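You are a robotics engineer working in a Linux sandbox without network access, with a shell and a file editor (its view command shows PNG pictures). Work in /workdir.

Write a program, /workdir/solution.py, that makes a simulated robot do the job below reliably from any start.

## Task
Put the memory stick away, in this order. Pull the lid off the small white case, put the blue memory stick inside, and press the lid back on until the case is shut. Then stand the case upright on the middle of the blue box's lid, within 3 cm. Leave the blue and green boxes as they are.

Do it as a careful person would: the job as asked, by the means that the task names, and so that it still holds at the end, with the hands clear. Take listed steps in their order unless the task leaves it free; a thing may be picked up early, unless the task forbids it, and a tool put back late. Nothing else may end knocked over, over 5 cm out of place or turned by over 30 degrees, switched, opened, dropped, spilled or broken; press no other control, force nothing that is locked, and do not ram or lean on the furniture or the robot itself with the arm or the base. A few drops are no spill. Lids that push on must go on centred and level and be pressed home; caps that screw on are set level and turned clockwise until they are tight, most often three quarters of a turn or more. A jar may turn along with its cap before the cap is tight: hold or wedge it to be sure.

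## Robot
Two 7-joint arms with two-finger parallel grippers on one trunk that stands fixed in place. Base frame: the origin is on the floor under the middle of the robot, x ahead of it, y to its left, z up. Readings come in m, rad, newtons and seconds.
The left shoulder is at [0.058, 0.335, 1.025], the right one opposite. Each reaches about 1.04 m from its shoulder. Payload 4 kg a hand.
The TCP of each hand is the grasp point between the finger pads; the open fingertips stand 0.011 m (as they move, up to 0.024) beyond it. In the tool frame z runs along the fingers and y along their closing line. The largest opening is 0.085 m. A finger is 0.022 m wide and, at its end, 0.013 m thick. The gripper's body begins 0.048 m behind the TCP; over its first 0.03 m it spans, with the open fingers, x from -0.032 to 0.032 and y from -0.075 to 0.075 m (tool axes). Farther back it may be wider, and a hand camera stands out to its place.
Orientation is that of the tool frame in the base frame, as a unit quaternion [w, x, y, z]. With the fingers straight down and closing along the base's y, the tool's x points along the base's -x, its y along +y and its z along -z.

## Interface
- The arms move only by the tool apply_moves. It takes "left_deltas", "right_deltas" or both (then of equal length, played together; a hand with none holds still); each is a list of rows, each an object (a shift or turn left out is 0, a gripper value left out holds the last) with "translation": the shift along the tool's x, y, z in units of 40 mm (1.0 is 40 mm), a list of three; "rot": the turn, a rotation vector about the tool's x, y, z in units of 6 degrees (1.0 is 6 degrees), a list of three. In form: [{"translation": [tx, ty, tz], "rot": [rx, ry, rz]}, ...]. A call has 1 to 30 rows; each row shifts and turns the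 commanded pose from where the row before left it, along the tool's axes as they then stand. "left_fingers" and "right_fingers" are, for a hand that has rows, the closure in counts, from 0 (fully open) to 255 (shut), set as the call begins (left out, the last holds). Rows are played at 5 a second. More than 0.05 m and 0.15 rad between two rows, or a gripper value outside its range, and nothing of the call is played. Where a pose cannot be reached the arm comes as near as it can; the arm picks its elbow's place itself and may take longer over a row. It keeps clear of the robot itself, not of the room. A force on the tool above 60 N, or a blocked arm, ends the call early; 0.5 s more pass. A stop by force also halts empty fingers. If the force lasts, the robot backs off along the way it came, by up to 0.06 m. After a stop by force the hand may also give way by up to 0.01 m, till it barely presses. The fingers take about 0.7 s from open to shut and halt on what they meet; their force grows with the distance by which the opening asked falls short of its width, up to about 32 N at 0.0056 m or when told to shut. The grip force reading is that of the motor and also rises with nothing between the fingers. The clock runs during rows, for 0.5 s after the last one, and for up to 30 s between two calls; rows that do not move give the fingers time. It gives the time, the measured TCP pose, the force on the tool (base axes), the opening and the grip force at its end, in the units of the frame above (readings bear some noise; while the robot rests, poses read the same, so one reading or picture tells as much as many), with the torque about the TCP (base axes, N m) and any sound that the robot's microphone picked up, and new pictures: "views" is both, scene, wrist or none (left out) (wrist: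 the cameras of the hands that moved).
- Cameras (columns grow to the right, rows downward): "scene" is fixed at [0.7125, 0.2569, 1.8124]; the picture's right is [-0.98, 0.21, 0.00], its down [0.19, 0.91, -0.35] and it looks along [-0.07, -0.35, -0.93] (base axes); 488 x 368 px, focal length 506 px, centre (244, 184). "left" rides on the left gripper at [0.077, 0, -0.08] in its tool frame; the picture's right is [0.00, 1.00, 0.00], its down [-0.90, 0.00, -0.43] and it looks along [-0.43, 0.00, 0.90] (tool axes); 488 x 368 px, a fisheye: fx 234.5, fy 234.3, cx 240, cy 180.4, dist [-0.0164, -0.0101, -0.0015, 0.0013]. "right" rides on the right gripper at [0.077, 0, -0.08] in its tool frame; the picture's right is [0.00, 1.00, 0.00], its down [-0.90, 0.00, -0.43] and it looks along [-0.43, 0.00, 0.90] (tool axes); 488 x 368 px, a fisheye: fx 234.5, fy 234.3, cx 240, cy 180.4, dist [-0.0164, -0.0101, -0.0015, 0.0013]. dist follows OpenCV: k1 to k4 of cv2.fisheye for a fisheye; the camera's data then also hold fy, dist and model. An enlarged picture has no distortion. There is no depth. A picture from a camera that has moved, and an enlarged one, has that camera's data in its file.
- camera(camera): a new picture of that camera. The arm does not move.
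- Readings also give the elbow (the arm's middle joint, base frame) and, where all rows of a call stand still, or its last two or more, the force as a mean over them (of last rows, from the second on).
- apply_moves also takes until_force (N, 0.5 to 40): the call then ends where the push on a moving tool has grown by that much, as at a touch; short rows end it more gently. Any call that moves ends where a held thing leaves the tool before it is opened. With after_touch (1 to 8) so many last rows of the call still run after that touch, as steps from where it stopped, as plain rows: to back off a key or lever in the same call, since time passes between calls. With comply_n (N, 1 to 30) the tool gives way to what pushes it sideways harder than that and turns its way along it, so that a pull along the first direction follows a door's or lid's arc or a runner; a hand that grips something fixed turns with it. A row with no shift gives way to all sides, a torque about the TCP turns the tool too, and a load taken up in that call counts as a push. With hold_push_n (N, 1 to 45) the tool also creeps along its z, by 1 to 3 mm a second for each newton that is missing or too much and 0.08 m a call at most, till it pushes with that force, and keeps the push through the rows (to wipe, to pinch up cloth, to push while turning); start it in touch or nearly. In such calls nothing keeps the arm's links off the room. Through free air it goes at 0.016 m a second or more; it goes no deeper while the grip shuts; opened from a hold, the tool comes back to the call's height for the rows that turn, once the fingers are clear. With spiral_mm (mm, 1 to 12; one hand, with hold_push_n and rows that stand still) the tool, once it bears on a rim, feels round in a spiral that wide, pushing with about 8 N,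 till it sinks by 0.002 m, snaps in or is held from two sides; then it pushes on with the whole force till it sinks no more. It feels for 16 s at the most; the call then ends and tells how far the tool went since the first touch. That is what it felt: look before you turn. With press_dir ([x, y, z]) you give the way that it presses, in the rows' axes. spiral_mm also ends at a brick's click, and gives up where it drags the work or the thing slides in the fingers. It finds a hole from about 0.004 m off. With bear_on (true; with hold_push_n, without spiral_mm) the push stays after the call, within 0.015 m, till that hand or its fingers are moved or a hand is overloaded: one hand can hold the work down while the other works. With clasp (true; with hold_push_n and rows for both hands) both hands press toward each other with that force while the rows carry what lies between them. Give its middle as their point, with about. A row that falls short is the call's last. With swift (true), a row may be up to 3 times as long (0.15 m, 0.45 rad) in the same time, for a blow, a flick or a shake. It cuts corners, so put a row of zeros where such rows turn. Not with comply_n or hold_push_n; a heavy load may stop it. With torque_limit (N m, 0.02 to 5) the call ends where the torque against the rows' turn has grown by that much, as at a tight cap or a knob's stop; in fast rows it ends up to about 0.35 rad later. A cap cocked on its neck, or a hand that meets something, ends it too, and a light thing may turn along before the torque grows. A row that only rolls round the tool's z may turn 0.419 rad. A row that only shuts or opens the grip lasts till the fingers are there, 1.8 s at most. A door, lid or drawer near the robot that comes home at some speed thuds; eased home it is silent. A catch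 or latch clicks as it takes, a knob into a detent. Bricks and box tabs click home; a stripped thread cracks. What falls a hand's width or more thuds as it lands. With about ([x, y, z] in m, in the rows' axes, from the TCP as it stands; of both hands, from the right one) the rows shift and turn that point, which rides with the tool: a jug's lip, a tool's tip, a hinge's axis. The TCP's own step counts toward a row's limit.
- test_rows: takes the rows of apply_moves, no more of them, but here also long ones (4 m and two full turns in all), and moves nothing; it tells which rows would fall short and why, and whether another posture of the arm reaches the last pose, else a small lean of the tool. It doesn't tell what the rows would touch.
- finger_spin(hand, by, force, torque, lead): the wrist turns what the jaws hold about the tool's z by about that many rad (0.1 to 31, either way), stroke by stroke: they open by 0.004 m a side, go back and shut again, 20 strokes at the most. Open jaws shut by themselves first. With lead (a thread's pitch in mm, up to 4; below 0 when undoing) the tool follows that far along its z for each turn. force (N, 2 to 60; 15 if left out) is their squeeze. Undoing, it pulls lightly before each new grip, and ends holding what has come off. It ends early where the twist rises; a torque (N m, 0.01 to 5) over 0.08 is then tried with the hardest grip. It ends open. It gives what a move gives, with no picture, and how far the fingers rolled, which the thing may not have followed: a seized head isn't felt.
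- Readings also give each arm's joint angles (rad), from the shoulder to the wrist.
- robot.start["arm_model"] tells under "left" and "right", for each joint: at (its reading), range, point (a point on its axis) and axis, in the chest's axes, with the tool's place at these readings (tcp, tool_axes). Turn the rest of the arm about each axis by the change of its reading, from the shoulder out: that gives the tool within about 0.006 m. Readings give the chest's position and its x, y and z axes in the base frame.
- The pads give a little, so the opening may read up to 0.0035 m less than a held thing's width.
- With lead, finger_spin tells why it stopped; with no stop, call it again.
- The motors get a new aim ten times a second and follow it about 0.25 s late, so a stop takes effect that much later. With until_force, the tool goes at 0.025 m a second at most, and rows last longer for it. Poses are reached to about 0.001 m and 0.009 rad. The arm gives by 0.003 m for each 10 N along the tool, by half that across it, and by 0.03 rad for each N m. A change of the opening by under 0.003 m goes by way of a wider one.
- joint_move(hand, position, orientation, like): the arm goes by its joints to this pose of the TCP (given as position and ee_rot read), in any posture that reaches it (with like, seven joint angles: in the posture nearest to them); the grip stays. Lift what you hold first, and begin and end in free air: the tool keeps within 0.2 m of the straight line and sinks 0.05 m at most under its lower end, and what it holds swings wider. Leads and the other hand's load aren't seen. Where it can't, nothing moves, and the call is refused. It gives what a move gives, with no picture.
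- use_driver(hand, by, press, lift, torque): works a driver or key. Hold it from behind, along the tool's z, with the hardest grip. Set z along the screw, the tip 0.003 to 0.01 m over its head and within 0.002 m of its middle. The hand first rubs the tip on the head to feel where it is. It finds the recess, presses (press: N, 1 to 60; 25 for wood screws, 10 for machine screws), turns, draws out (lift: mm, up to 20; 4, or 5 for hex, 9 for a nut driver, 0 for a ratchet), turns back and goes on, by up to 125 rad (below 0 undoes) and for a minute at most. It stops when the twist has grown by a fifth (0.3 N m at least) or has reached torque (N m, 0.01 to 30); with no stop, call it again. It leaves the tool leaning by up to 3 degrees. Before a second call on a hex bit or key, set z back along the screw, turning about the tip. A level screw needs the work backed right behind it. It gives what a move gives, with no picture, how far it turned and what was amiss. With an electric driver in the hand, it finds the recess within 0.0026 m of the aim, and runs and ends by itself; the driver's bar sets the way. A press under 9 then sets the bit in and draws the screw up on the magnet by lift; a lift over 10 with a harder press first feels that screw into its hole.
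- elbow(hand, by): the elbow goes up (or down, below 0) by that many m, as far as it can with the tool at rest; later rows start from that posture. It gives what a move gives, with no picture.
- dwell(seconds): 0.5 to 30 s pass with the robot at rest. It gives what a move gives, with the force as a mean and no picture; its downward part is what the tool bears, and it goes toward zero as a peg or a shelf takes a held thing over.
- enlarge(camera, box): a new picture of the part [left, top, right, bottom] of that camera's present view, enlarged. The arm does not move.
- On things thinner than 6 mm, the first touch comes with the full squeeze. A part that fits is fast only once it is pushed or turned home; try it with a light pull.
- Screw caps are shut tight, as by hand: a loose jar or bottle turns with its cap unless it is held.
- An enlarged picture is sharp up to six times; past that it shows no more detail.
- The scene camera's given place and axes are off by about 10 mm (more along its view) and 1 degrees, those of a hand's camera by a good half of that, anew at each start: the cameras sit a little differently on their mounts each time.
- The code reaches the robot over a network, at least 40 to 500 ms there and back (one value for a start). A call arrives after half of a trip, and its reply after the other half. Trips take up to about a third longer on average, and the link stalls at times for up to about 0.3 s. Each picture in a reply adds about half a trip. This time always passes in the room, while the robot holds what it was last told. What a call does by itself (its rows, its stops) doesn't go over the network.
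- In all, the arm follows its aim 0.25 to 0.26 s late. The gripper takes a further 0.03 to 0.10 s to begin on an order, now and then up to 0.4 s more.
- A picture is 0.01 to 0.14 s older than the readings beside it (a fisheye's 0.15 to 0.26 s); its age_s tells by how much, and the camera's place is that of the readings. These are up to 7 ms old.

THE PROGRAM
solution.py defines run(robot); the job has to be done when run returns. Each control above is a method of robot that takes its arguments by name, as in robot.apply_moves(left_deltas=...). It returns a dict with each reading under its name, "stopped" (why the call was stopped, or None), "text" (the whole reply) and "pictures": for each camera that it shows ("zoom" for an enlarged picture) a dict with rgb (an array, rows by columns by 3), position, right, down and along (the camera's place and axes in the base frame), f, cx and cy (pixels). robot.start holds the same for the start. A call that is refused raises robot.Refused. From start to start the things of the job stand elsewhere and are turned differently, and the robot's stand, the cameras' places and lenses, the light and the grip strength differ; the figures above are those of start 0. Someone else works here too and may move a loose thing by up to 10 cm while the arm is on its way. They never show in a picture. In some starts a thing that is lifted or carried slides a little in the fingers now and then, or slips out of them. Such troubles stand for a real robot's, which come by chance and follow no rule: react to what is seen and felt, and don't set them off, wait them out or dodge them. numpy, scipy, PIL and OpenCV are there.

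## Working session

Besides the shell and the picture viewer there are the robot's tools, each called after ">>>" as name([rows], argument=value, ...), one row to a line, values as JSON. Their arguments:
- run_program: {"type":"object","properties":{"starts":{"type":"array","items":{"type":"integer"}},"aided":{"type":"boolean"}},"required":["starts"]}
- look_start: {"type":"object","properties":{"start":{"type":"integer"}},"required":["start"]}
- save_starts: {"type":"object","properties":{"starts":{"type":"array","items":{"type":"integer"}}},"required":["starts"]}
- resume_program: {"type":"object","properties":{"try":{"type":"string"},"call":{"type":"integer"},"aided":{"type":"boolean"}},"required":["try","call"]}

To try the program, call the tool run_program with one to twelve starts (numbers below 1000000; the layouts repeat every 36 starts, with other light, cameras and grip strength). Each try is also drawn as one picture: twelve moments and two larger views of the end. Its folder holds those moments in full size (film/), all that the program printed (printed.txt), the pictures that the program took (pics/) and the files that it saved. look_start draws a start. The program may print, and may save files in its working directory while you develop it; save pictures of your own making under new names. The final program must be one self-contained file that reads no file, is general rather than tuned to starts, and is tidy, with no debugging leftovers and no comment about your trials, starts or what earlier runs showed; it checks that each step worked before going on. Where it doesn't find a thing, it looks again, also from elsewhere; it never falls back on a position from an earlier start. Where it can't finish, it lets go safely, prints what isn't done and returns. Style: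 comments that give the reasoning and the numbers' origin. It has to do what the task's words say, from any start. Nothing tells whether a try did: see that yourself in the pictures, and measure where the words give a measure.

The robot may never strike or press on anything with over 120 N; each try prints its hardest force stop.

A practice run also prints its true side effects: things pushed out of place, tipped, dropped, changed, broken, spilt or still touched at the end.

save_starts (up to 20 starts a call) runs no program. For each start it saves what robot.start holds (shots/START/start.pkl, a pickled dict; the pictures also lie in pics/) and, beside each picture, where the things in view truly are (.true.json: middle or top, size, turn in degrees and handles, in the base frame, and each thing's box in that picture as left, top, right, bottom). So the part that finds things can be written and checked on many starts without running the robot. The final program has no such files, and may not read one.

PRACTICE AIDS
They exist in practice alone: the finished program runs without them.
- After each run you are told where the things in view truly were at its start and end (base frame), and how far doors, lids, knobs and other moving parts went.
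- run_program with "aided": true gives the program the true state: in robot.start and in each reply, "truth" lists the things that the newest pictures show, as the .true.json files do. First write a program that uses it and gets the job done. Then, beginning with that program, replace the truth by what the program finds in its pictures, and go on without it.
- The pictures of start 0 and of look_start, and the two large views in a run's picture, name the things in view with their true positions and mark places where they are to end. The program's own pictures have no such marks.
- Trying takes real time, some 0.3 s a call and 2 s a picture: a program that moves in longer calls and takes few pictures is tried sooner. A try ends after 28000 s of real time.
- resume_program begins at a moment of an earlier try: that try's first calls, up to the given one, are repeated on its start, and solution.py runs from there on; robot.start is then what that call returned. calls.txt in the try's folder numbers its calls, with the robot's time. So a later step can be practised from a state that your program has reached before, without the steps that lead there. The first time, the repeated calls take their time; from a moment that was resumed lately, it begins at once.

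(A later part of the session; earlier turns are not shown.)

```bash
cd /workdir && cat src/e_hands.py
```

```text
# ---------------------------------------------------------------------------- grips
# The tool's pose in a thing's frame, and the thing's width between the pads.
Grip = collections.namedtuple('Grip', 'pose width')


def side_grips(pitch, height, back):
    """Grips on the case's body from its four sides, the two across its width first."""
    length, width, _ = SIZE['open case']
    return [Grip(standing((0, 0, 0), yaw) @ pointing((-back, 0, height), 0, np.radians(pitch)), across)
            for yaw, across in ((0, width), (np.pi, width), (QUARTER, length), (-QUARTER, length))]


def top_grips(x, z, width, yaws=(0, np.pi), rest=pose()):
    """Grips from above at x, straight ones first, with the pads' lowest corner at z."""
    grips = []
    for lean, yaw in itertools.product(np.radians([0, 20, -20, 35, -35]), yaws):
        T = pointing((0, 0, 0), yaw, QUARTER - lean)
        tip = np.array([x, 0, z + 0.011 * abs(np.sin(lean))])
        grips.append(Grip(inverse(rest) @ moved(T, tip - placed(T, fingertip(width) * UP)), width))
    return grips


def stick_grips(rest, width):
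    """Near an end, with the camera at that end: turned to hang, the stick has it uppermost."""
    return top_grips(-0.021, 0.001, width, [np.pi], rest) + top_grips(0.010, 0.001, width, [0], rest)


def rolled(grips):
    return [Grip(grip.pose @ pose(turn=np.pi * UP), grip.width) for grip in grips]


def ajar(grip):
    """An opening with 14 mm to spare on each side."""
    return min(grip.width + 0.028, WIDE_OPEN)


# The hand's housing is 53 mm thick at 80 mm behind the TCP. At 17 degrees it clears the table
# by 9 mm and the fingers stay below the lid; at 30 degrees it also clears the stick and the lid.
STEADY = side_grips(17, 0.036, 0.012)[:2]
BODY_GRIPS = side_grips(30, 0.030, 0.018) + side_grips(17, 0.036, 0.012)
TUMBLED = rolled(BODY_GRIPS + side_grips(-30, 0.045, 0.018))    # for a case on its side or head
GRIPS = {'shut case': BODY_GRIPS + TUMBLED + top_grips(0, 0.055, 0.041),
         'open case': BODY_GRIPS + TUMBLED + top_grips(0, 0.051, 0.034),
         'lid': top_grips(0, 0.001, 0.041),
         'stick': stick_grips(pose(), 0.018)
         + [grip for rest in (RESTS['stick'][1], RESTS['stick'][1] @ pose(0.009 * UP, (np.pi, 0, 0)))
            for grip in stick_grips(rest, 0.009)]
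         + [grip for rest in RESTS['stick'][2:]
            for grip in top_grips(middle('stick', rest)[0], 0.040, 0.018, rest=rest)]}

# ---------------------------------------------------------------------------- handling things
# A thing to be moved. goals(arm, grip) lists poses for it, the best first. They may lie on
# or in a target, which is looked at again while the thing waits `rise` above and `aside`.
Errand = collections.namedtuple('Errand', 'name goals target rise aside', defaults=(None, 0.016, 0.0))

MARGINS = (0.02, 0.008, 0.002)              # room round the hand: ample, enough, the least
STANDOFF = 0.07                             # from here the open fingers are clear of any thing


class Hands:
    """Picks things up, carries them and sets them down, clear of everything else."""

    def __init__(self, robot):
        self.robot = robot
        self.left, self.right = Arm(robot, 'left'), Arm(robot, 'right')
        self.eyes = Eyes(robot, {'left': self.left, 'right': self.right})
        self.at = self.eyes.at
        self.barred = []                    # (arm, pose) that the arm was not able to get to

    def other(self, arm):
        return self.right if arm is self.left else self.left

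    # ---- room
    def things(self, *without):
        return [(T, thing_box(name)) for name, T in self.at.items() if name not in without]

    def clear(self, arm, T, opening, margin, *without):
        """Whether the hand can be at T. The other hand counts only if it cannot be sent home."""
        if arm.spare_reach(T) < 0.01 or any(
                arm is owner and distance(T, S) < 0.03 and angle(T, S) < 0.15 for owner, S in self.barred):
            return False
        points, pads = hand_skin(round(opening * 1000))
        points, other = placed(T, points), self.other(arm)
        return (points[:pads, 2].min() > self.eyes.table - 0.001 and points[pads:, 2].min() > self.eyes.table + 0.005
                and gap(points, self.things(*without) + (other.boxes() if other.grip else [])) > margin)

    def suits(self, arm, T, grip, margin, *without):
        """Whether the hand can hold a thing at T, and come and go along its fingers."""
        stages = ((0, grip.width), (STANDOFF, ajar(grip)), (0, ajar(grip)))
        return all(self.clear(arm, backed(T @ grip.pose, by), opening, margin, *without) for by, opening in stages)

    def places(self, name, near, rests=1):
        """Poses for a thing on free table, nearest to a pose first, and rather not by the edge."""
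        found, others, heading = [], self.things(name), bearing(near[:3, 1]) - QUARTER
        for x, y in itertools.product(np.arange(0.36, 0.76, 0.025), np.arange(-0.3, 0.31, 0.025)):
            point = np.array([x, y, self.eyes.table])
            inland = self.eyes.inland(point)
            if inland > 0.06 and gap(point[None], others) > 0.07:
                cost = np.hypot(*(point - near[:3, 3])[:2]) + 2 * max(0, 0.11 - inland)
                found += [(cost + 0.05 * abs(np.sin(turn)) + 0.001 * abs(turn), standing(point, heading + turn) @ rest)
                          for turn in np.radians(np.arange(-180, 180, 22.5)) for rest in RESTS[name][:rests]]
        return [T for _, T in sorted(found, key=lambda place: place[0])]

    def to_table(self, name, places):
        """An errand to one of these places. They follow what is learnt of the table's height."""
        table = self.eyes.table
        return Errand(name, lambda arm, grip: [moved(T, (self.eyes.table - table) * UP) for T in places])

    # ---- planning
    def goal(self, arm, grip, errand, margins):
        """The first goal that the arm can serve with this grip, at the widest margin, or None."""
        without = (errand.name, errand.target) if errand.target in WHITE else (errand.name,)
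        return next((T for margin, T in itertools.product(margins, errand.goals(arm, grip))
                     if self.suits(arm, T, grip, margin, *without)), None)

    def plan(self, errand, start):
        """A free arm and a grip that suit the thing both at `start` and at a goal, or None.

        The cost weighs room, the grip's rank and the arm's ease. The left hand is the case's.
        """
        usual = self.left if errand.name.endswith('case') else self.right
        # Rather than squeeze past the hand that holds the case, that hand lets go.
        margins = list(zip(MARGINS, (0, 1, 4)))[:2 if self.left.grip else 3]
        options = [(squeeze + rank // 2 * 0.5 + 0.5 * (arm is not usual) + arm.strain(start @ grip.pose), arm, grip, margin)
                   for arm in (self.left, self.right) if not arm.grip
                   for rank, grip in enumerate(GRIPS[errand.name]) for margin, squeeze in margins]
        least, best = np.inf, None
        for cost, arm, grip, margin in sorted(options, key=lambda option: option[0]):
            if cost < least and self.suits(arm, start, grip, margin, errand.name):
                goal = self.goal(arm, grip, errand, [margin])
                if goal is not None:
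                    twist = arm.angles(goal @ grip.pose)[0] - arm.angles(start @ grip.pose)[0]
                    cost += arm.strain(goal @ grip.pose) + 0.2 * abs(twist)
                    if cost < least:
                        least, best = cost, (arm, grip)
        return best

    def stopover(self, errand):
        """An errand that leaves the thing where a second grip can take it on to its goal."""
        name = errand.name
        places = self.places(name, pose((0.55, 0, 0)), 3 if name.endswith('case') else 1)
        for T in places[:300]:
            halfway = self.to_table(name, [T])
            if self.plan(halfway, self.at[name]) and self.plan(errand, T):
                return halfway
        raise Setback(f'no hand can take the {name} where it has to go')

    # ---- moving through free air
    def travel(self, arm, goal, opening=None, onward=()):
        """Go by the lowest route that keeps 2 cm clear, or as much as its two ends allow."""
        if not self.other(arm).grip and goal is not arm.home:
            self.park(self.other(arm))
        if distance(arm.aim, goal) > 0.1 or angle(arm.aim, goal) > 0.5:
            if arm.wound_up() and not arm.grip and goal is not arm.home:
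                self.park(arm)
            if arm.aim[2, 2] < -0.8:        # with level fingers a low elbow is the better posture
                arm.raise_elbow()
        obstacles = self.things() + self.other(arm).boxes()
        points = hand_skin(round(max(arm.opening, opening or 0) * 1000))[0]
        if arm.load:
            points = np.vstack([points, placed(inverse(arm.grip.pose), skin(thing_box(arm.load)))])

        def room(T):
            there = placed(T, points)
            return min(gap(there, obstacles), there[:, 2].min() - self.eyes.table + 0.008)

        ends = [(T, room(T) - 0.002) for T in (arm.aim, goal)]

        def free(T):
            return room(T) > min(0.02, *(least + 0.25 * distance(T, end) for end, least in ends))

        routes = (path for path in arm.routes(goal) if all(arm.spare_reach(T) > -0.01 for T in path[3:-1])
                  and all(map(free, divided(arm.aim, path, 0.02, 0.15))))
        for path in itertools.islice(routes, 8):
            if arm.can_follow(path + list(onward)):
                arm.follow(path, 0.025 if arm.load else 0.035, opening=opening)
                return
        self.barred.append((arm, goal))
        raise Setback(f'the {arm.side} arm finds no free way')

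    def park(self, arm):
        if distance(arm.aim, arm.home) > 0.01 or angle(arm.aim, arm.home) > 0.1:
            self.travel(arm, arm.home, WIDE_OPEN)
            if arm.home_joints is None:
                arm.home_joints = arm.joints
            elif arm.wound_up():
                arm.unwind()

    def look_from(self, arm, point, pitch, reach):
        """Aim the hand's camera at a point from `reach` away, if there is room for that."""
        for turn in np.radians([0, 30, -30, 60, -60, 90, -90]):
            T = pointing((0, 0, 0), bearing(point - arm.shoulder) + turn, np.radians(pitch))
            T = moved(T, point - placed(T @ self.eyes.mounts[arm.side], reach * UP))
            if self.clear(arm, T, WIDE_OPEN, 0.025):
                self.travel(arm, T, WIDE_OPEN)
                return True
        return False

    # ---- looking
    def see(self, name, cameras, every=False):
        if self.eyes.locate(name, cameras, every) is None:
            raise Setback(f'the {name} is not to be seen')
        return self.at[name]

    def find(self, *names):
        """Find the first of these things that shows; free hands look from more places if need be."""
        spots = [AHEAD + (x, y, 0) for x, y in ((0, 0), (0.05, 0.2), (-0.1, 0), (0.05, -0.2))]
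        arms = [arm for arm in (self.right, self.left) if not arm.grip]
        for spot, arm in [(None, None), *itertools.product(spots, arms)]:
            if arm is None or self.look_from(arm, spot, 50, 0.42):
                for name in names:
                    if self.eyes.locate(name, CAMERAS, every=True) is not None:
                        return name
        self.at.pop(names[0], None)
        raise Setback(f'the {names[0]} is nowhere to be seen')

    # ---- taking
    def grasp(self, arm, name, grip):
        """Close in on a thing, with a look at each stage. False if it was moved on the way."""
        planned = self.at[name]
        self.travel(arm, backed(planned @ grip.pose, STANDOFF), ajar(grip), [planned @ grip.pose])
        outside = arm.aim
        self.see(name, (arm.side, 'scene', self.other(arm).side), every=name != 'stick')
        for by in (0.03, 0, 0):
            if distance(self.at[name], planned) > 0.015 or angle(self.at[name], planned) > 0.2:
                arm.follow([outside], 0.01)
                return False
            if arm.feel(arm.toward(backed(self.at[name] @ grip.pose, by)), 4, 0.004):
                raise Setback(f'the {arm.side} hand touched something on its way to the {name}')
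            self.eyes.locate(name, (arm.side, 'scene'))
        arm.grip = grip
        arm.fingers(0)
        if abs(arm.opening - grip.width) > 0.004:
            raise Setback(f'the {arm.side} fingers did not close on the {name}')
        self.eyes.locate(name, (arm.side,))     # the pads have centred it
        arm.grip = Grip(inverse(self.at[name]) @ arm.pose, grip.width)
        return True

    def lift(self, arm, name):
        arm.load = name
        del self.at[name]
        arm.follow([moved(arm.aim, 0.016 * UP)], 0.006)

    def fetch(self, errand):
        """Pick a thing up in a way that suits its errand. Returns the arm that has it."""
        for _ in range(6):
            plan = self.plan(errand, self.at[errand.name])
            if plan and self.grasp(plan[0], errand.name, plan[1]):
                self.lift(plan[0], errand.name)
                return plan[0]
            if not plan and self.left.grip:
                self.release(self.left)
            elif not plan:
                halfway = self.stopover(errand)
                self.put(self.fetch(halfway), halfway)
        raise Setback(f'the {errand.name} does not stay where it was seen')

    # ---- bringing
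    def weigh_up(self, arm):
        """Make sure of the load, and note how it has slid between the pads."""
        if abs(arm.opening - arm.grip.width) > 0.004:
            raise Setback(f'the {arm.load} has slipped from its grip')
        found = self.eyes.glimpse(arm.load, arm.side, arm.pose @ inverse(arm.grip.pose))
        if found:
            arm.grip = Grip(inverse(found.pose) @ arm.pose, arm.grip.width)

    def carry(self, arm, errand):
        """Bring the load up to a goal, till a look at both changes nothing. Returns that goal."""
        self.weigh_up(arm)
        for looks in range(6):
            goal = self.goal(arm, arm.grip, errand, MARGINS)
            if goal is None:
                raise Setback(f'the {arm.side} hand cannot bring the {errand.name} to its place')
            tool = goal @ arm.grip.pose
            side = tool[:3, 1] * np.sign(tool[:3, 1] @ (arm.shoulder - tool[:3, 3]))
            standby = moved(tool, errand.rise * UP + errand.aside * side)
            if looks and distance(arm.aim, standby) < 0.006 and angle(arm.aim, standby) < 0.1:
                return goal
            self.travel(arm, standby, onward=[tool])
            self.weigh_up(arm)
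            if errand.target == 'blue box':     # too near for the hand's own camera
                self.see(errand.target, ('scene', self.other(arm).side))
            elif errand.target and not self.other(arm).grip or errand.aside:
                self.see(errand.target, (arm.side, self.other(arm).side, 'scene'))
        raise Setback(f'the {errand.name} does not come to rest over its place')

    def put(self, arm, errand):
        """Carry the load to a goal, lower it till it is borne, let go and look at it."""
        goal = self.carry(arm, errand)
        if not arm.feel(arm.toward(moved(goal @ arm.grip.pose, -0.012 * UP)), 2.5, 0.0012):
            raise Setback(f'nothing bears the {errand.name}')
        self.at[errand.name] = goal
        self.release(arm)
        self.see(errand.name, (arm.side, 'scene', self.other(arm).side))

    # ---- letting go
    def release(self, arm):
        """Open the fingers and draw them back the way they point."""
        if arm.grip:
            arm.fingers(ajar(arm.grip))
        arm.grip = arm.load = None
        arm.play(between(arm.aim, moved(backed(arm.aim, STANDOFF), 0.008 * UP), 0.012, 1))

    def unload(self, arm):
        """Set a load down on free table or, failing that, straight below."""
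        try:
            arm.follow([moved(arm.aim, 0.03 * UP)], 0.006)
            places = self.places(arm.load, arm.pose @ inverse(arm.grip.pose))[:400]
            self.put(arm, self.to_table(arm.load, places))
        except Setback:
            if arm.load and arm.opening > 0.004:
                arm.play(between(arm.aim, moved(arm.aim, -0.3 * UP), 0.003, 1), until_force=2.5)

    def let_go(self):
        """Put down what is carried, let go of what is held, and send both hands home."""
        for arm in (self.right, self.left):
            arm.wait()
            if arm.load and arm.opening > 0.004:
                self.unload(arm)
            if arm.grip or arm.pose[2, 3] < self.eyes.table + 0.12:
                self.release(arm)
        for arm in (self.right, self.left):
            try:
                self.park(arm)
            except Setback as setback:
                print(setback)
```

```bash
cd /workdir && cat src/f_job.py; cat dev/debug.py dev/two.py
```

```text
# ---------------------------------------------------------------------------- the job
ATTEMPTS = 10
LID_GRIPS = top_grips(0, LID_SEAT + 0.001, 0.041)[:2]       # on the shut case, to go with STEADY


def turned(arm, grip, point, T=pose()):
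    """A pose at a point, at every turn about the vertical; first where the fingers point a little inward."""
    poses = [standing(point, yaw) @ T for yaw in np.radians(np.arange(0, 360, 15))]
    return sorted(poses, key=lambda S: abs(arm.angles(S @ grip.pose)[0] - 0.6 * arm.inward))


class Job(Hands):
    """The steps of the job. After a setback they are taken up from what the cameras show."""

    def __init__(self, robot):
        super().__init__(robot)
        self.filled = False                 # the stick was let go inside the case
        self.shut = False                   # and the lid was pressed home over it
        self.touched = False                # the shut case's height was felt

    def work(self):
        self.survey()
        if 'shut case' in self.at and not self.shut:
            self.open_case()
        if 'open case' in self.at:
            self.fill_case()
            self.close_case()
        self.deliver()

    def undone(self):
        steps = ['put the stick into the case'] * (not self.filled) + ['shut the case'] * (not self.shut)
        return ', '.join(steps + ['stand the case on the blue box'])

    # ---- what is where
    def survey(self):
        self.find('blue box')
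        if self.eyes.table_outline is None:
            self.eyes.find_table()
            self.eyes.find_button()
        if self.eyes.locate('green box', CAMERAS, every=True) is None:
            self.at['green box'] = moved(self.at['blue box'], -SIZE['green box'][2] * UP)   # it bears the blue one
        # An open case is the harder to mistake; the lid alone may look like a shut one.
        if self.find(*(['open case'] * self.touched + ['shut case'])) == 'open case':
            self.at.pop('shut case', None)
            self.shut = False
            self.find('lid')
        else:
            self.at.pop('open case', None)
            self.at.pop('lid', None)
        if not self.touched:
            self.find('stick')
        elif not self.shut and self.eyes.locate('stick', CAMERAS, every=True) is None:
            self.at.pop('stick', None)

    # ---- holding the case
    def steadying(self, name, T, margin, play):
        """The STEADY grip that suits the case at T and leaves its top to the right hand, or None.

        The left arm is at ease with its fingers 0.9 rad inward, give or take the `play`.
        """
        if upright(T) and T[2, 3] < self.eyes.table + 0.01:
            for grip, lid_grip in zip(STEADY, LID_GRIPS):
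                if (abs(self.left.angles(T @ grip.pose)[0] + 0.9) < play
                        and self.right.spare_reach(backed(T @ lid_grip.pose, STANDOFF)) > margin
                        and self.suits(self.left, T, grip, margin, name)
                        and self.suits(self.right, T, lid_grip, margin, name)):
                    return grip
        return None

    def steady(self, name):
        """Hold the case on the table with the left hand, after shifting it to where both reach."""
        for _ in range(6):
            if self.left.grip:
                return
            grip = self.steadying(name, self.at[name], 0.012, 0.55)
            if grip:
                self.grasp(self.left, name, grip)
            else:
                spots = (T for T in self.places(name, self.at[name]) if self.steadying(name, T, 0.03, 0.3))
                errand = self.to_table(name, list(itertools.islice(spots, 60)))
                self.put(self.fetch(errand), errand)
        raise Setback(f'the {name} does not stay where it was seen')

    def get_bearings(self, arm, name):
        """A close look from another side than the grasp's shows how the hand's camera sits."""
        if self.look_from(arm, middle(name, self.at[name]), 60, 0.24):
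            self.see(name, (arm.side, 'scene', self.other(arm).side), every=True)

    def tap(self, arm, force=2.5):
        """Come down on the lid's middle with shut fingertips. Returns the height where they stop."""
        tips = top('shut case', self.at['shut case']) + fingertip(0) * UP
        T = pointing(tips, bearing(arm.pose[:3, 0]))
        arm.follow([arm.toward(moved(T, 0.014 * UP))], 0.01, opening=0)
        if not arm.feel(arm.toward(moved(T, -0.02 * UP)), 2.5):
            raise Setback('the lid is not where it was seen')
        height = arm.pose[2, 3] - fingertip(0)
        if force > 2.5:
            arm.feel(moved(arm.aim, -0.02 * UP), force)
        arm.follow([moved(T, 0.014 * UP)], 0.005)
        return height

    # ---- the steps
    def open_case(self):
        arm = self.right
        if not self.touched:
            self.park(self.left)
            self.get_bearings(self.left, 'shut case')
        self.steady('shut case')
        grip = max(LID_GRIPS, key=lambda grip: grip.pose[:3, 0] @ self.left.grip.pose[:3, 2])
        if not self.touched:
            self.get_bearings(arm, 'shut case')
            self.travel(arm, backed(self.at['shut case'] @ grip.pose, STANDOFF), ajar(grip))
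            self.see('shut case', ('right', 'left', 'scene'), every=True)
            self.eyes.touched_table(self.tap(arm) - SIZE['shut case'][2])
            self.touched = True
        if not self.grasp(arm, 'shut case', grip):
            raise Setback('the case moved in the left hand')
        # The lid comes off at about 6 N, within 10 mm; 2 mm a row keep the jerk small.
        arm.load, arm.grip = 'lid', Grip(moved(arm.grip.pose, -LID_SEAT * UP), grip.width)
        self.at['open case'] = self.at.pop('shut case')
        arm.follow([moved(arm.aim, 0.022 * UP)], 0.002)
        places = self.places('lid', arm.pose @ inverse(arm.grip.pose))[:400]
        self.put(arm, self.to_table('lid', places))
        self.see('open case', CAMERAS[::-1])

    def over_opening(self, arm, grip):
        """The stick hanging in the case's middle by its held end, the pads 4 mm above the rim."""
        hand, pads = hand_skin(round(ajar(grip) * 1000))
        hand = placed(grip.pose, hand)
        hang = pose(turn=(0, -np.sign(hand[:pads, 0].mean()) * QUARTER, 0)) @ pose(-middle('stick', pose()))
        hand = placed(hang, hand)
        lowest = hand[np.hypot(hand[:, 0], hand[:, 1]) < 0.045, 2].min()    # of what is over the case
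        return turned(arm, grip, top('open case', self.at['open case']) + (0.004 - lowest) * UP, hang)

    def look_inside(self):
        """Look straight down into the case: the camera is tilted 25 degrees from the fingers."""
        for arm in (self.right, self.left):
            if not arm.grip and self.look_from(arm, top('open case', self.at['open case']), 65, 0.19):
                self.see('open case', (arm.side, 'scene'))
                self.filled = self.eyes.stick_inside(arm.side)
                return self.filled
        raise Setback('no hand can look into the case')

    def fill_case(self):
        self.steady('open case')
        if 'stick' not in self.at and self.look_inside():
            return
        self.filled = False
        self.find('stick')
        # Its lower end hangs 35 mm deep at the goal, so it waits 50 mm higher.
        errand = Errand('stick', self.over_opening, 'open case', rise=0.05)
        arm = self.fetch(errand)
        tool = self.carry(arm, errand) @ arm.grip.pose
        arm.follow([arm.toward(moved(tool, errand.rise * UP))], 0.005)
        if arm.feel(arm.toward(tool), 3, 0.003) and arm.pose[2, 3] > tool[2, 3] + 0.015:
            raise Setback('the stick met the rim')
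        self.release(arm)
        self.steady('open case')
        if not self.look_inside():
            raise Setback('the stick is not in the case')

    def on_rim(self, arm, grip):
        """The lid's two poses on the case, for a grip straight enough to press with."""
        seat = moved(self.at['open case'], LID_SEAT * UP)
        return [seat, seat @ half_turn('lid')] if -grip.pose[2, 2] > np.cos(np.radians(15)) else []

    def close_case(self):
        self.find('lid')
        # The lid waits beside the case, where it hides nothing of the rim.
        errand = Errand('lid', self.on_rim, 'open case', rise=0.02, aside=0.06)
        arm = self.fetch(errand)
        # The lid finds its seat from 2 mm off. There it bears 1 to 3 mm high, on the rim 5 mm.
        for x, y in ((0, 0), (0, 0), (0.002, 0), (-0.002, 0), (0, 0.002), (0, -0.002)):
            tool = self.carry(arm, errand) @ pose((x, y, 0)) @ arm.grip.pose
            arm.follow([moved(tool, errand.rise * UP)], 0.012)
            arm.feel(arm.toward(moved(tool, 0.009 * UP)), 3, 0.003)
            arm.heard = ''
            arm.feel(arm.toward(moved(tool, -0.008 * UP)), 3)
            if arm.pose[2, 3] < tool[2, 3] + 0.0042:
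                arm.feel(moved(arm.aim, -0.02 * UP), 13)    # it snaps at 11 N and slides in the pads from 15 N
            if 'snap' in arm.heard:
                break
            arm.follow([moved(tool, errand.rise * UP)], 0.004)
        else:
            raise Setback('the lid does not find its seat')
        self.at['shut case'] = self.at.pop('open case')
        self.release(arm)
        self.see('shut case', (arm.side, self.other(arm).side, 'scene'))
        self.tap(arm, 20)
        if self.tap(arm) > self.eyes.table + SIZE['shut case'][2] + 0.0012:
            raise Setback('the lid stands higher than it did at first')
        self.shut = True
        self.release(arm)

    def on_box(self, arm, grip):
        return turned(arm, grip, top('blue box', self.at['blue box']))

    def delivered(self):
        """Whether the case stands on the box's middle; 2 of the 3 cm, as the cameras may be off."""
        case = self.at['shut case']
        return upright(case) and distance(case, pose(top('blue box', self.at['blue box']))) < 0.02

    def deliver(self):
        errand = Errand('shut case', self.on_box, 'blue box')
        if self.left.grip:
            self.lift(self.left, 'shut case')
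            self.put(self.left, errand)
        elif not self.delivered():
            self.put(self.fetch(errand), errand)
        self.let_go()
        self.see('blue box', CAMERAS, every=True)
        self.see('shut case', CAMERAS, every=True)
        if not self.delivered():
            raise Setback('the case does not stand on the middle of the box')


def run(robot):
    job = Job(robot)
    for _ in range(ATTEMPTS):
        try:
            job.work()
            print('Done: the stick is in the shut case, which stands on the blue box.')
            return
        except (Setback, robot.Refused) as setback:
            print(f'Setback: {setback}.')
            job.let_go()
    print(f'Not done: {job.undone()}.')


# ======== development only
import time as _time, pickle as _pickle, traceback as _tb
_LOG=open('log.txt','w'); _TR={}; _Q={}; _LT=['']; _N=[0]; _T=[0.]; _CALL=[0]
_print=print
def log(*a): _print('[%d %.0fs]'%(_CALL[0],_T[0]),*a,file=_LOG,flush=True)
_TN={'shut case':'small case','open case':'small case','lid':'small case lid','stick':'usb stick','blue box':'box lid','green box':'green'}
def _note(r):
    _T[0]=r.get('time',_T[0]) or _T[0]
    for k in('left','right'):
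        if k+'_joint angles' in r: _Q[k]=np.round(np.degrees(r[k+'_joint angles'])).astype(int).tolist()
    for t in r.get('truth',[]) or []:
        _TR['green' if t['name']=='box' and t['size'][0]>.15 else t['name']]=t
def _vs(name,T):
    t=_TR.get(_TN[name]); s='%s z%.3f yaw %.0f tilt %.0f'%(np.round(T[:2,3],3),T[2,3],np.degrees(bearing(T[:3,0])),np.degrees(np.arccos(min(1,T[2,2]))))
    if t:
        c=placed(T,UP*({'shut case':.0355,'blue box':.099}.get(name,SIZE[name][2]/2))); per=360 if name=='stick' else 90 if name=='green box' else 180
        s+=' ERR %s %.1f (true tilt %s)'%(np.round((c-t['centre'])*1000,1),(np.degrees(bearing(T[:3,0]))-t['yaw']+per/2)%per-per/2,t['tilt'])
    return s
class _Spy:
    def __init__(s,r): s._r=r; s.start=r.start; s.Refused=r.Refused; _note(r.start)
    def __getattr__(s,k):
        f=getattr(s._r,k)
        def g(**kw):
            r=f(**kw); _CALL[0]+=1; _note(r); _LT[0]=r['text']
            if r.get('stopped') and 'as much as was asked' not in r['stopped']: log('STOPPED',r['stopped'])
            if k!='test_rows' and 'heard' in r['text']: log([l for l in r['text'].splitlines() if l.startswith('heard')])
            return r
        return g
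_vi=View.__init__
def _vinit(s,picture,camera,cast): _vi(s,picture,camera,cast); s.pic=picture; s.cam=camera; s.cast=cast; _N[0]+=1; s.n=_N[0]; _LAST[0]=s
View.__init__=_vinit; _LAST=[None]
def _save(E,v,name,s,tag):
    im=np.ascontiguousarray(v.pic['rgb'][...,::-1])
    if s:
        T,b,_=E.solve([s],s.pose,s.pose,(.03,.03,.03,.1,.1,.1),[.003,.001,0,0],1e-4); Tc=inverse(v.frame(b))@T
        for p in v.pixels(placed(Tc,v.outline(name,Tc)[0])): cv2.circle(im,(int(p[0]*8),int(p[1]*8)),10,(0,0,255),-1,cv2.LINE_AA,3)
    cv2.putText(im,'%d %s %s %s %s'%(v.n,tag,name,v.cam,'%.2f'%s.sure if s else 'NONE'),(4,18),0,.6,(0,255,255),2); cv2.imwrite('v%03d.jpg'%v.n,im)
    if not s or s.sure<.86: _pickle.dump((v.pic,v.cam,v.cast,E.belief,E.certainty,dict(E.at),E.table_outline),open('v%03d.pkl'%v.n,'wb'))
def _wrap(cls,k,after):
    f=getattr(cls,k)
    def g(s,*a,**kw):
        n=_N[0]; r=f(s,*a,**kw); after(s,r,n,*a,**kw); return r
    setattr(cls,k,g)
def _seen(tag):
    def after(E,r,n,name,camera,*a,**kw):
        log('  ',tag,name,camera,'v%d'%_N[0] if _N[0]>n else 'no view','sure %.2f '%r.sure+_vs(name,r.pose)+(' KEPT' if tag=='glimpse' and r.pose is a[0] else '') if r else 'NONE')
        if _N[0]>n: _save(E,_LAST[0],name,r,tag)
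    return after
for _k in('check','search','glimpse'):
    if hasattr(Eyes,_k): _wrap(Eyes,_k,_seen(_k))
_wrap(Eyes,'merge',lambda E,r,n,name,s:len(s)>1 and log(' MERGE',name,len(s),_vs(name,r),'table %.4f '%E.table))
def _P(T): return '%s az %.0f pitch %.0f'%(np.round(T[:3,3],3),np.degrees(bearing(T[:3,0]+T[:3,2])),np.degrees(np.arcsin(np.clip(-T[2,2],-1,1))))
def _before(cls,k,fmt):
    f=getattr(cls,k)
    def g(s,*a,**kw): log(k,fmt(s,*a,**kw)); return f(s,*a,**kw)
    setattr(cls,k,g)
for _k in('survey','open_case','fill_case','close_case','deliver','let_go','look_inside'): _before(Job,_k,lambda s:'='*20)
_before(Hands,'grasp',lambda s,arm,name,g:'%s %s grip %s %s'%(arm.side,name,[i for i,h in enumerate(GRIPS[name]) if h is g],_P(s.at[name]@g.pose)))
_before(Hands,'stopover',lambda s,e:e.name)
_wrap(Hands,'travel',lambda s,r,n,arm,goal,*a,**k:log(' travel',arm.side,_P(goal),'err',np.round((arm.pose-goal)[:3,3]*1000,1),'tw %.0f'%np.degrees(arm.angles(goal)[0]),_Q[arm.side],np.round(arm.elbow,2)))
_wrap(Hands,'grasp',lambda s,r,n,arm,name,g:log(' grasped',r,'%.4f'%arm.opening,np.round((arm.grip.pose-g.pose)[:3,3]*1000,1) if r else ''))
_wrap(Hands,'carry',lambda s,r,n,arm,e:(_G.__setitem__(0,r@arm.grip.pose),log(' carried',e.name,_P(_G[0]))))
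_G=[np.eye(4)]
_wrap(Arm,'feel',lambda s,r,n,t,f,*a:r and log(' felt',f,np.round(s.pose[:3,3],4),'vs goal',np.round((s.pose-_G[0])[:3,3]*1000,1)))
_wrap(Arm,'can_follow',lambda s,r,n,p:r or log(' cannot follow',s.side,_LT[0][_LT[0].find('(row'):][:70]))
_wrap(Job,'tap',lambda s,r,n,*a:log(' tap %.4f table %.4f'%(r,s.eyes.table)))
_wrap(Eyes,'stick_inside',lambda s,r,n,*a:log(' inside',r))
def print(*a): log('PRINT',*a); _print(*a)
_wrap(Arm,'raise_elbow',lambda s,r,n:log(' elbow',s.side,np.round((s.pose-s.aim)[:3,3]*1000,1),_Q[s.side],np.round(s.elbow,2)))
_wrap(Arm,'unwind',lambda s,r,n:log(' UNWIND',s.side,np.round((s.pose-s.aim)[:3,3]*1000,1),_Q[s.side]))
_run=run
def run(robot):
    t=_time.process_time()
    try: _run(_Spy(robot))
    except Exception: log(_tb.format_exc()); print(_tb.format_exc()[-600:])
    print('%.0f s, cpu %.0f'%(_T[0],_time.process_time()-t))
ATTEMPTS=4
```

```bash
cd /workdir && cut -c1-200 runs/018_start35/log.txt | head -120
```

```text
[0 0s] survey ====================
[3 0s]    search blue box scene v2 sure 1.00 [ 0.816 -0.08 ] z0.859 yaw 113 tilt 0 ERR [-8.2  3.7 -5. ] 0.8 (true tilt 0)
[5 0s]    check blue box left v3 NONE
[7 0s]    check blue box right v4 sure 1.00 [ 0.826 -0.093] z0.859 yaw 113 tilt 0 ERR [ 1.8 -8.9 -5. ] 0.5 (true tilt 0)
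[7 0s]  MERGE blue box 2 [ 0.829 -0.089] z0.854 yaw 113 tilt 0 ERR [ 5.3 -4.6 -9.7] 0.6 (true tilt 0) table 0.7753 
[11 0s]    search green box scene v8 sure 0.91 [ 0.839 -0.107] z0.775 yaw 23 tilt 0
[12 0s]    check green box left v9 NONE
[13 0s]    check green box right v10 sure 1.00 [ 0.839 -0.107] z0.775 yaw 22 tilt 0
[13 0s]  MERGE green box 2 [ 0.834 -0.108] z0.775 yaw 23 tilt 0 table 0.7753 
[15 0s]    search shut case scene v12 sure 1.00 [0.678 0.047] z0.775 yaw 107 tilt 0 ERR [ 2.8 -3.1 -9.2] 0.0 (true tilt 0)
[16 0s]    check shut case left v13 sure 1.00 [0.684 0.052] z0.775 yaw 108 tilt 0 ERR [ 9.3  1.9 -9.2] 1.1 (true tilt 0)
[17 0s]    check shut case right v14 sure 0.80 [0.678 0.046] z0.775 yaw 107 tilt 0 ERR [ 3.1 -4.1 -9.2] 0.4 (true tilt 0)
[17 0s]  MERGE shut case 3 [0.678 0.05 ] z0.779 yaw 107 tilt 0 ERR [ 3.3 -0.3 -5.3] 0.5 (true tilt 0) table 0.7792 
[19 0s]    search stick scene v16 sure 1.00 [0.578 0.151] z0.779 yaw -3 tilt 0 ERR [ 2.7 -0.8 -5.3] 0.4 (true tilt 0)
[20 0s]    check stick left v17 sure 1.00 [0.576 0.152] z0.779 yaw -2 tilt 0 ERR [ 1.  -0.4 -5.3] 0.7 (true tilt 0)
[21 0s]    check stick right v18 sure 1.00 [0.577 0.152] z0.779 yaw -3 tilt 0 ERR [ 2.1 -0.4 -5.3] 0.2 (true tilt 0)
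[21 0s]  MERGE stick 3 [0.575 0.152] z0.779 yaw -3 tilt 0 ERR [ 0.1 -0.4 -5.3] 0.5 (true tilt 0) table 0.7792 
[21 0s] open_case ====================
[22 15s]  elbow left [-0.1  0.   0.1] [-14, 12, -44, 80, 9, 91, 151] [0.14 0.36 1.44]
[24 23s]  travel left [0.56 0.34 1.15] az -50 pitch 45 err [ 0.3 -0.5 -0.3] tw -51 [-42, 14, -19, 89, -42, 69, 86] [0.13 0.4  1.43]
[25 24s]  elbow right [0. 0. 0.] [34, 7, -2, 72, 0, 101, 145] [ 0.11 -0.3   1.44]
[27 31s]  travel right [ 0.56 -0.34  1.15] az 50 pitch 45 err [-0.9  0.3  0.7] tw 51 [-5, 13, 27, 90, -52, 77, 94] [ 0.16 -0.35  1.43]
[29 36s]  travel left [0.637 0.069 0.949] az -25 pitch 60 err [ 0.5 -0.6 -0.1] tw -0 [27, 31, 4, 92, -5, 27, 4] [0.25 0.24 1.39]
[30 36s]    check shut case left v19 sure 1.00 [0.679 0.05 ] z0.779 yaw 107 tilt 0 ERR [ 4.1  0.5 -5.3] 0.5 (true tilt 0)
[31 36s]    check shut case scene v20 sure 1.00 [0.678 0.05 ] z0.779 yaw 107 tilt 0 ERR [ 3.3 -0.3 -5.3] 0.2 (true tilt 0)
[32 36s]    check shut case right v21 sure 1.00 [0.675 0.055] z0.779 yaw 107 tilt 0 ERR [-0.   5.2 -5.3] -0.3 (true tilt 0)
[32 36s]  MERGE shut case 3 [0.677 0.051] z0.783 yaw 107 tilt 0 ERR [ 1.8  1.5 -1.8] 0.1 (true tilt 0) table 0.7827 
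[32 36s] grasp left shut case grip [1] [0.671 0.069 0.813] az -73 pitch 30
[33 41s]  elbow left [ 0.5 -0.5 -0.2] [27, 31, 4, 92, -5, 27, 4] [0.25 0.24 1.39]
[35 46s]  travel left [0.654 0.127 0.848] az -73 pitch 30 err [-0.3 -1.2 -0.7] tw -54 [-39, 80, -69, 90, 16, 25, 74] [0.37 0.6  1.1 ]
[36 46s]    check shut case left v22 sure 1.00 [0.678 0.048] z0.783 yaw 107 tilt 0 ERR [ 2.6 -1.7 -1.8] 0.3 (true tilt 0)
[37 46s]    check shut case scene v23 sure 1.00 [0.677 0.051] z0.783 yaw 107 tilt 0 ERR [ 1.8  1.5 -1.8] 0.0 (true tilt 0)
[38 46s]    check shut case right v24 sure 1.00 [0.677 0.051] z0.783 yaw 106 tilt 0 ERR [ 1.6  1.4 -1.8] -0.6 (true tilt 0)
[38 46s]  MERGE shut case 3 [0.675 0.051] z0.786 yaw 107 tilt 0 ERR [0.5 0.8 1.6] -0.2 (true tilt 0) table 0.7861 
[40 51s]    check shut case left v25 sure 0.99 [0.676 0.051] z0.786 yaw 107 tilt 0 ERR [0.8 1.3 1.6] 0.3 (true tilt 0)
[42 54s]    check shut case left v26 sure 0.77 [0.676 0.05 ] z0.786 yaw 107 tilt 0 ERR [ 1.1 -0.2  1.6] 0.3 (true tilt 0)
[44 56s]    check shut case left v27 sure 0.78 [0.676 0.049] z0.786 yaw 107 tilt 0 ERR [ 1.  -0.6  1.6] 0.0 (true tilt 0)
[46 58s]    check shut case left v28 sure 0.73 [0.678 0.05 ] z0.786 yaw 108 tilt 0 ERR [ 1.6 -0.4  0.6] 0.6 (true tilt 0)
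[46 58s]  grasped True 0.0340 [0.  1.2 0.2]
[48 61s]    glimpse shut case left v29 sure 0.84 [0.676 0.052] z0.802 yaw 108 tilt 2 ERR [0.7 0.1 1.4] 0.6 (true tilt 0)
[50 66s]  travel left [ 0.604 -0.059  0.832] az -73 pitch 28 err [-0.9 -0.1  0.6] tw -37 [-19, 78, -63, 98, 14, -1, 66] [0.44 0.47 1.12]
[51 66s]    glimpse shut case left v30 sure 0.81 [ 0.609 -0.075] z0.803 yaw 107 tilt 0 ERR [1.1 0.9 1.2] 0.1 (true tilt 2) KEPT
[51 66s]  carried shut case [ 0.604 -0.059  0.816] az -73 pitch 28
[53 72s]  felt 2.5 [ 0.6037 -0.0598  0.8163] vs goal [-0.3 -0.5  0.6]
[56 76s]    check shut case left v31 sure 1.00 [ 0.609 -0.076] z0.786 yaw 107 tilt 0 ERR [0.2 1.3 1.6] 0.4 (true tilt 0)
[56 76s] grasp left shut case grip [] [ 0.606 -0.064  0.822] az -73 pitch 17
[58 82s]  travel left [ 0.586 -0.     0.843] az -73 pitch 17 err [-0.2  0.2  0.5] tw -40 [-34, 92, -72, 105, 23, 1, 73] [0.4  0.57 1.02]
[59 82s]    check shut case left v32 sure 1.00 [ 0.609 -0.075] z0.786 yaw 108 tilt 0 ERR [0.3 1.7 1.6] 0.5 (true tilt 0)
[60 82s]    check shut case scene v33 sure 1.00 [ 0.61  -0.077] z0.786 yaw 107 tilt 0 ERR [ 0.5 -0.1  1.6] 0.0 (true tilt 0)
[61 82s]    check shut case right v34 sure 1.00 [ 0.609 -0.077] z0.786 yaw 106 tilt 0 ERR [0.3 0.4 1.6] -0.5 (true tilt 0)
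[61 82s]  MERGE shut case 3 [ 0.61  -0.077] z0.785 yaw 107 tilt 0 ERR [0.5 0.5 0.6] -0.0 (true tilt 0) table 0.7851 
[63 87s]    check shut case left v35 sure 0.96 [ 0.609 -0.076] z0.785 yaw 107 tilt 0 ERR [0.4 0.5 0.6] 0.3 (true tilt 0)
[65 90s]    check shut case left v36 sure 0.81 [ 0.61  -0.077] z0.785 yaw 107 tilt 0 ERR [0.6 0.5 0.6] 0.1 (true tilt 0)
[67 92s]    check shut case left v37 sure 0.78 [ 0.61  -0.077] z0.785 yaw 107 tilt 0 ERR [0.6 0.4 0.6] 0.0 (true tilt 0)
[69 94s]    check shut case left v38 sure 0.82 [ 0.611 -0.076] z0.785 yaw 108 tilt 0 ERR [ 0.8  0.7 -0.4] -0.4 (true tilt 0)
[69 94s]  grasped True 0.0336 [ 0.6  0.9 -0.2]
[71 100s]  travel right [ 0.57  -0.096  0.954] az 25 pitch 60 err [-1.5  0.4  2.4] tw 0 [44, 23, 27, 107, -29, 25, 27] [ 0.18 -0.22  1.41]
[72 100s]    check shut case right v39 sure 1.00 [ 0.612 -0.077] z0.785 yaw 108 tilt 0 ERR [ 1.5  0.2 -0.4] -0.3 (true tilt 0)
[73 100s]    check shut case scene v40 sure 0.87 [ 0.611 -0.077] z0.785 yaw 108 tilt 0 ERR [ 0.8  0.4 -0.4] -0.0 (true tilt 0)
[74 100s]    check shut case left v41 sure 0.81 [ 0.611 -0.076] z0.785 yaw 108 tilt 0 ERR [ 1.   0.8 -0.4] -0.5 (true tilt 0)
[74 100s]  MERGE shut case 3 [ 0.611 -0.077] z0.785 yaw 108 tilt 0 ERR [ 0.9  0.4 -0.5] -0.3 (true tilt 0) table 0.7850 
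[75 102s]  elbow right [-1.5  0.4  2.3] [44, 23, 27, 107, -29, 25, 27] [ 0.18 -0.22  1.41]
[77 110s]  travel right [ 0.611 -0.077  0.943] az -72 pitch 90 err [-0.8  1.2  1.5] tw -97 [46, 52, 55, 58, -41, 86, -74] [ 0.3  -0.09  1.28]
[78 110s]    check shut case right v42 sure 1.00 [ 0.611 -0.077] z0.785 yaw 108 tilt 0 ERR [ 1.1 -0.2 -0.5] -0.3 (true tilt 0)
[79 110s]    check shut case left v43 sure 0.80 [ 0.611 -0.077] z0.785 yaw 108 tilt 0 ERR [ 0.8  0.4 -0.5] -0.4 (true tilt 0)
[80 110s]    check shut case scene v44 NONE
[80 110s]  MERGE shut case 2 [ 0.611 -0.077] z0.785 yaw 108 tilt 0 ERR [ 0.9 -0.  -0.7] -0.3 (true tilt 0) table 0.7848 
[83 121s]  felt 2.5 [ 0.6113 -0.077   0.8838] vs goal [  7.3 -17.7  68.1]
[84 122s]  tap 0.8600 table 0.7848
[84 122s] grasp right shut case grip [] [ 0.611 -0.077  0.873] az -72 pitch 90
[86 128s]  travel right [ 0.611 -0.077  0.943] az -72 pitch 90 err [ 0.  -0.8  0.1] tw -97 [46, 52, 54, 58, -39, 86, -75] [ 0.3  -0.09  1.28]
[87 128s]    check shut case right v45 sure 1.00 [ 0.611 -0.077] z0.785 yaw 108 tilt 0 ERR [ 1.1  0.1 -0.5] -0.4 (true tilt 0)
[88 128s]    check shut case scene v46 NONE
[89 128s]    check shut case left v47 sure 0.81 [ 0.611 -0.077] z0.785 yaw 108 tilt 0 ERR [ 0.9  0.1 -0.5] -0.5 (true tilt 0)
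[89 128s]  MERGE shut case 2 [ 0.611 -0.077] z0.785 yaw 108 tilt 0 ERR [ 1.   0.  -0.5] -0.3 (true tilt 0) table 0.7850 
[91 135s]    check shut case right v48 sure 1.00 [ 0.611 -0.077] z0.785 yaw 108 tilt 0 ERR [ 0.9 -0.1 -0.5] -0.3 (true tilt 0)
[93 138s]    check shut case right v49 sure 0.99 [ 0.611 -0.077] z0.785 yaw 108 tilt 0 ERR [ 0.9  0.1 -0.5] -0.3 (true tilt 0)
[95 140s]    check shut case right v50 sure 1.00 [ 0.611 -0.077] z0.785 yaw 108 tilt 0 ERR [ 1.  -0.3 -0.5] -0.3 (true tilt 0)
[97 143s]    check shut case right v51 sure 0.94 [ 0.611 -0.077] z0.785 yaw 108 tilt 0 ERR [ 1.3  0.  -0.5] -0.2 (true tilt 0)
[97 143s]  grasped True 0.0413 [ 0.   0.7 -0.6]
[98 147s] ['heard: pop']
[99 147s]    glimpse lid right v52 sure 0.88 [ 0.612 -0.077] z0.871 yaw 108 tilt 0 ERR [ 0.8 -0.5 -0.6] -0.0 (true tilt 0) KEPT
[100 150s]  elbow right [0.1 0.6 0.8] [27, 47, 5, 63, -4, 70, -95] [ 0.34 -0.2   1.31]
[102 157s]  travel right [ 0.634 -0.175  0.823] az -73 pitch 90 err [ 1.4 -0.5  0.7] tw -88 [17, 50, 4, 70, -3, 60, -85] [ 0.37 -0.24  1.29]
[103 157s]    glimpse lid right v53 sure 0.89 [ 0.636 -0.176] z0.802 yaw 108 tilt 0 ERR [ 0.5 -0.6 -0.3] -0.1 (true tilt 0) KEPT
[103 157s]  carried lid [ 0.634 -0.175  0.807] az -73 pitch 90
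[105 163s]  felt 2.5 [ 0.635  -0.1756  0.8075] vs goal [ 0.7 -0.4  0.3]
[108 167s]    check lid right v54 sure 0.98 [ 0.635 -0.174] z0.785 yaw 108 tilt 0 ERR [ 1.   0.2 -0. ] -0.2 (true tilt 0)
[109 167s]    check open case right v55 sure 1.00 [ 0.611 -0.077] z0.785 yaw 108 tilt 0 ERR [ 0.7 -0.  -0.5] 0.9 (true tilt 0)
[109 167s] fill_case ====================
[110 167s]    check stick scene v56 NONE
[112 167s]    search stick scene v58 NONE
[112 167s]    check stick left no view NONE
[112 167s]    search stick left no view NONE
[113 167s]    check stick right v59 NONE
[114 167s]    search stick right v60 NONE
[115 173s]  elbow right [-0.  -0.5  0.6] [17, 47, 4, 66, -3, 68, -85] [ 0.35 -0.25  1.31]
[117 180s]  travel right [ 0.509 -0.015  1.076] az 35 pitch 50 err [ 1.  -1.8  2.3] tw 0 [16, 10, -21, 105, 7, 27, -6] [ 0.13 -0.32  1.44]
[118 180s]    check stick scene v61 NONE
[120 180s]    search stick scene v63 NONE
[120 180s]    check stick left no view NONE
[120 180s]    search stick left no view NONE
[121 180s]    check stick right v64 NONE
[125 180s]    search stick right v68 NONE
[127 190s]  travel right [0.57  0.171 1.076] az 45 pitch 50 err [-0.7 -1.9  3.1] tw 0 [33, 31, -19, 73, 16, 38, -10] [ 0.25 -0.22  1.38]
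[128 190s]    check stick scene v69 NONE
[130 190s]    search stick scene v71 NONE
[130 190s]    check stick left no view NONE
[130 190s]    search stick left no view NONE
[131 190s]    check stick right v72 NONE
[134 190s]    search stick right v75 NONE
[136 202s]  travel right [ 0.416 -0.024  1.076] az 41 pitch 50 err [ 0.3 -1.4  1.1] tw 0 [14, -2, -25, 116, -7, 25, 7] [ 0.05 -0.34  1.44]
[137 202s]    check stick scene v76 NONE
[139 202s]    search stick scene v78 NONE
[139 202s]    check stick left no view NONE
[139 202s]    search stick left no view NONE
[140 202s]    check stick right v79 NONE
[141 202s]    search stick right v80 NONE
[143 211s]  travel right [ 0.56 -0.34  1.15] az 50 pitch 45 err [ 1.1 -1.9 -1.6] tw 51 [-7, 14, 26, 89, -52, 78, 94] [ 0.16 -0.35  1.43]
[145 216s]  travel right [ 0.543 -0.183  1.076] az 17 pitch 50 err [ 1.4 -1.  -0.6] tw 0 [26, 3, 11, 112, -6, 26, 7] [ 0.08 -0.32  1.44]
```

```bash
cd /workdir && cat dev/vis.py dev/t5.py dev/t6.py dev/mont.py dev/ed.py; ls dev runs | head -150 | tr '\n' ' '
```

```text
import sys,pickle,glob; sys.path.insert(0,'/workdir/dev')
from views import *
exec(''.join(open('/workdir/src/'+f).read() for f in('a_head.py','b_geom.py','c_eyes.py')))
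TN={'shut case':'small case','open case':'small case','lid':'small case lid','stick':'usb stick','blue box':'box lid','green box':'box[0.165, 0.16, 0.079]'}
def tpose(tr,name):
    t=tr[TN[name]]; c=np.array(t['centre'],float); c[2]=t['foot_top_z'][1]-SIZE[name][2] if name=='blue box' else t['foot_top_z'][0]
    return standing(c,np.radians(t['yaw']))
def casts(L):
    out={}
    for c,t in(('left','case-pre:left:zoom'),('right','lid-c1:right:zoom'),('scene','case:scene:zoom')):
        p=[list(x[1].values())[0] for x in L if x[0]==t][0]; tint,b=tints(p['rgb']); m=(b>np.percentile(b,40))&(b<np.percentile(b,80))
        out[c]=np.median(tint[m],0)-WOOD
    return out
def draw(E,pic,view,name,T,belief=None,txt=''):
    im=np.ascontiguousarray(pic['rgb'][...,::-1]); Tc=inverse(view.frame(E.belief if belief is None else belief))@T
    pts=view.outline(name,Tc)[0]
    for p in view.pixels(placed(Tc,pts)): cv2.circle(im,(int(round(p[0]*8)),int(round(p[1]*8))),10,(0,0,255),-1,cv2.LINE_AA,3)
    cv2.putText(im,txt,(4,18),0,.6,(0,255,255),2); return im
def restore(f):
    pic,cam,cast,b,C,at,out=pickle.load(open('/workdir/runs/'+f,'rb')); E=Eyes.__new__(Eyes); E.belief,E.certainty,E.at,E.table_outline=b,C,at,out
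    return E,View(pic,cam,cast),pic
from vis import *
import re
for d in sorted(glob.glob('/workdir/runs/%s*'%sys.argv[1])):
    for l in open(d+'/log.txt'):
        m=re.search(r'(check|search) (.*) (left|right|scene) v(\d+) (NONE|sure 0.[67])',l)
        if m:
            try: E,v,pic=restore(d.split('/')[-1]+'/v%03d.pkl'%int(m[4]))
            except FileNotFoundError: continue
            name=m[2]; s=E.recognise(v,name,E.at.get(name,pose(AHEAD))[:3,3])
            print(d[-8:],m[0],'->',(round(s.sure,2),np.round(s.pose[:3,3],3)) if s else None)
from vis import *
ims=[]
for f in sys.argv[2:]:
    E,v,pic=restore(f); name=sys.argv[1]
    print(f,np.round(E.belief*1000))
    ims.append(cv2.cvtColor(np.uint8(255*v.like[name]),8))
    ims.append(cv2.cvtColor(np.uint8(255*v.like['cover']),8))
    P=list(E.patches(v,name)); print([(np.round(p,3),b[1],b[0].sum()) for p,b in P])
    for place,blob in P[:1]:
        for n in (WHITE if name in WHITE else [name])[:2]:
            s=E.fit(v,n,blob); print(n,s.sure,None if s.pose is None else (s.pose[:3,3],s.pose[2,2]))
            if s.pose is not None:
                T,b,_=E.solve([s],s.pose,(.03,.03,.03,.1,.1,.1),[.003,.001,0,0],1e-4); print('   free',T[:3,3],np.degrees(np.arccos(T[2,2])))
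                ims.append(draw(E,pic,v,n,T,txt='%s %.2f'%(n,s.sure)))
mont(ims,4,'m1.png',.7)
import sys,cv2,numpy as np
def mont(files,cols,out,scale=1):
    ims=[cv2.imread(f) if isinstance(f,str) else f for f in files]
    h=max(i.shape[0] for i in ims);w=max(i.shape[1] for i in ims)
    rows=(len(ims)+cols-1)//cols
    M=np.zeros((rows*h,cols*w,3),np.uint8)
    for k,i in enumerate(ims):
        M[k//cols*h:k//cols*h+i.shape[0],k%cols*w:k%cols*w+i.shape[1]]=i
    if scale!=1: M=cv2.resize(M,None,fx=scale,fy=scale,interpolation=cv2.INTER_AREA if scale<1 else cv2.INTER_CUBIC)
    cv2.imwrite(out,M)
if __name__=='__main__':
    mont(sys.argv[4:],int(sys.argv[2]),sys.argv[1],float(sys.argv[3]))
def edit(f,*pairs):
    f='/workdir/'+f; s=open(f).read()
    for a,b in zip(pairs[::2],pairs[1::2]):
        assert s.count(a)==1,(f,s.count(a),a)
        s=s.replace(a,b)
    open(f,'w').write(s)
dev: col.py debug.py e1.py e2.py e3.py e4.py e5.py e6.py ed.py hm.py job1.py lib0.py like.py m1.png m2.png map.py mont.py mounts.pkl shape.py t1.py t2.py t3.py t4.py t5.py t6.py t7.py t_geom.py tab.py truth_eyes.py two.py util.py v1.py views.py vis.py  runs: 002_start1 004_start6 005_start6 006_start6 007_start6 008_start6 009_start6 010_start0 010_start1 010_start11 010_start12 010_start15 010_start17 010_start19 010_start24 010_start27 010_start32 010_start35 010_start4 011_start6 012_start0 012_start1 012_start13 012_start15 012_start17 012_start19 012_start2 012_start3 012_start4 012_start5 012_start7 012_start8 013_start0 013_start1 013_start12 013_start17 013_start19 013_start4 013_start5 013_start7 014_start12 014_start35 014_start6 015_start6 016_start35 016_start6 017_start12 017_start35 017_start6 018_start0 018_start1 018_start15 018_start17 018_start24 018_start27 018_start35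 018_start4 
```

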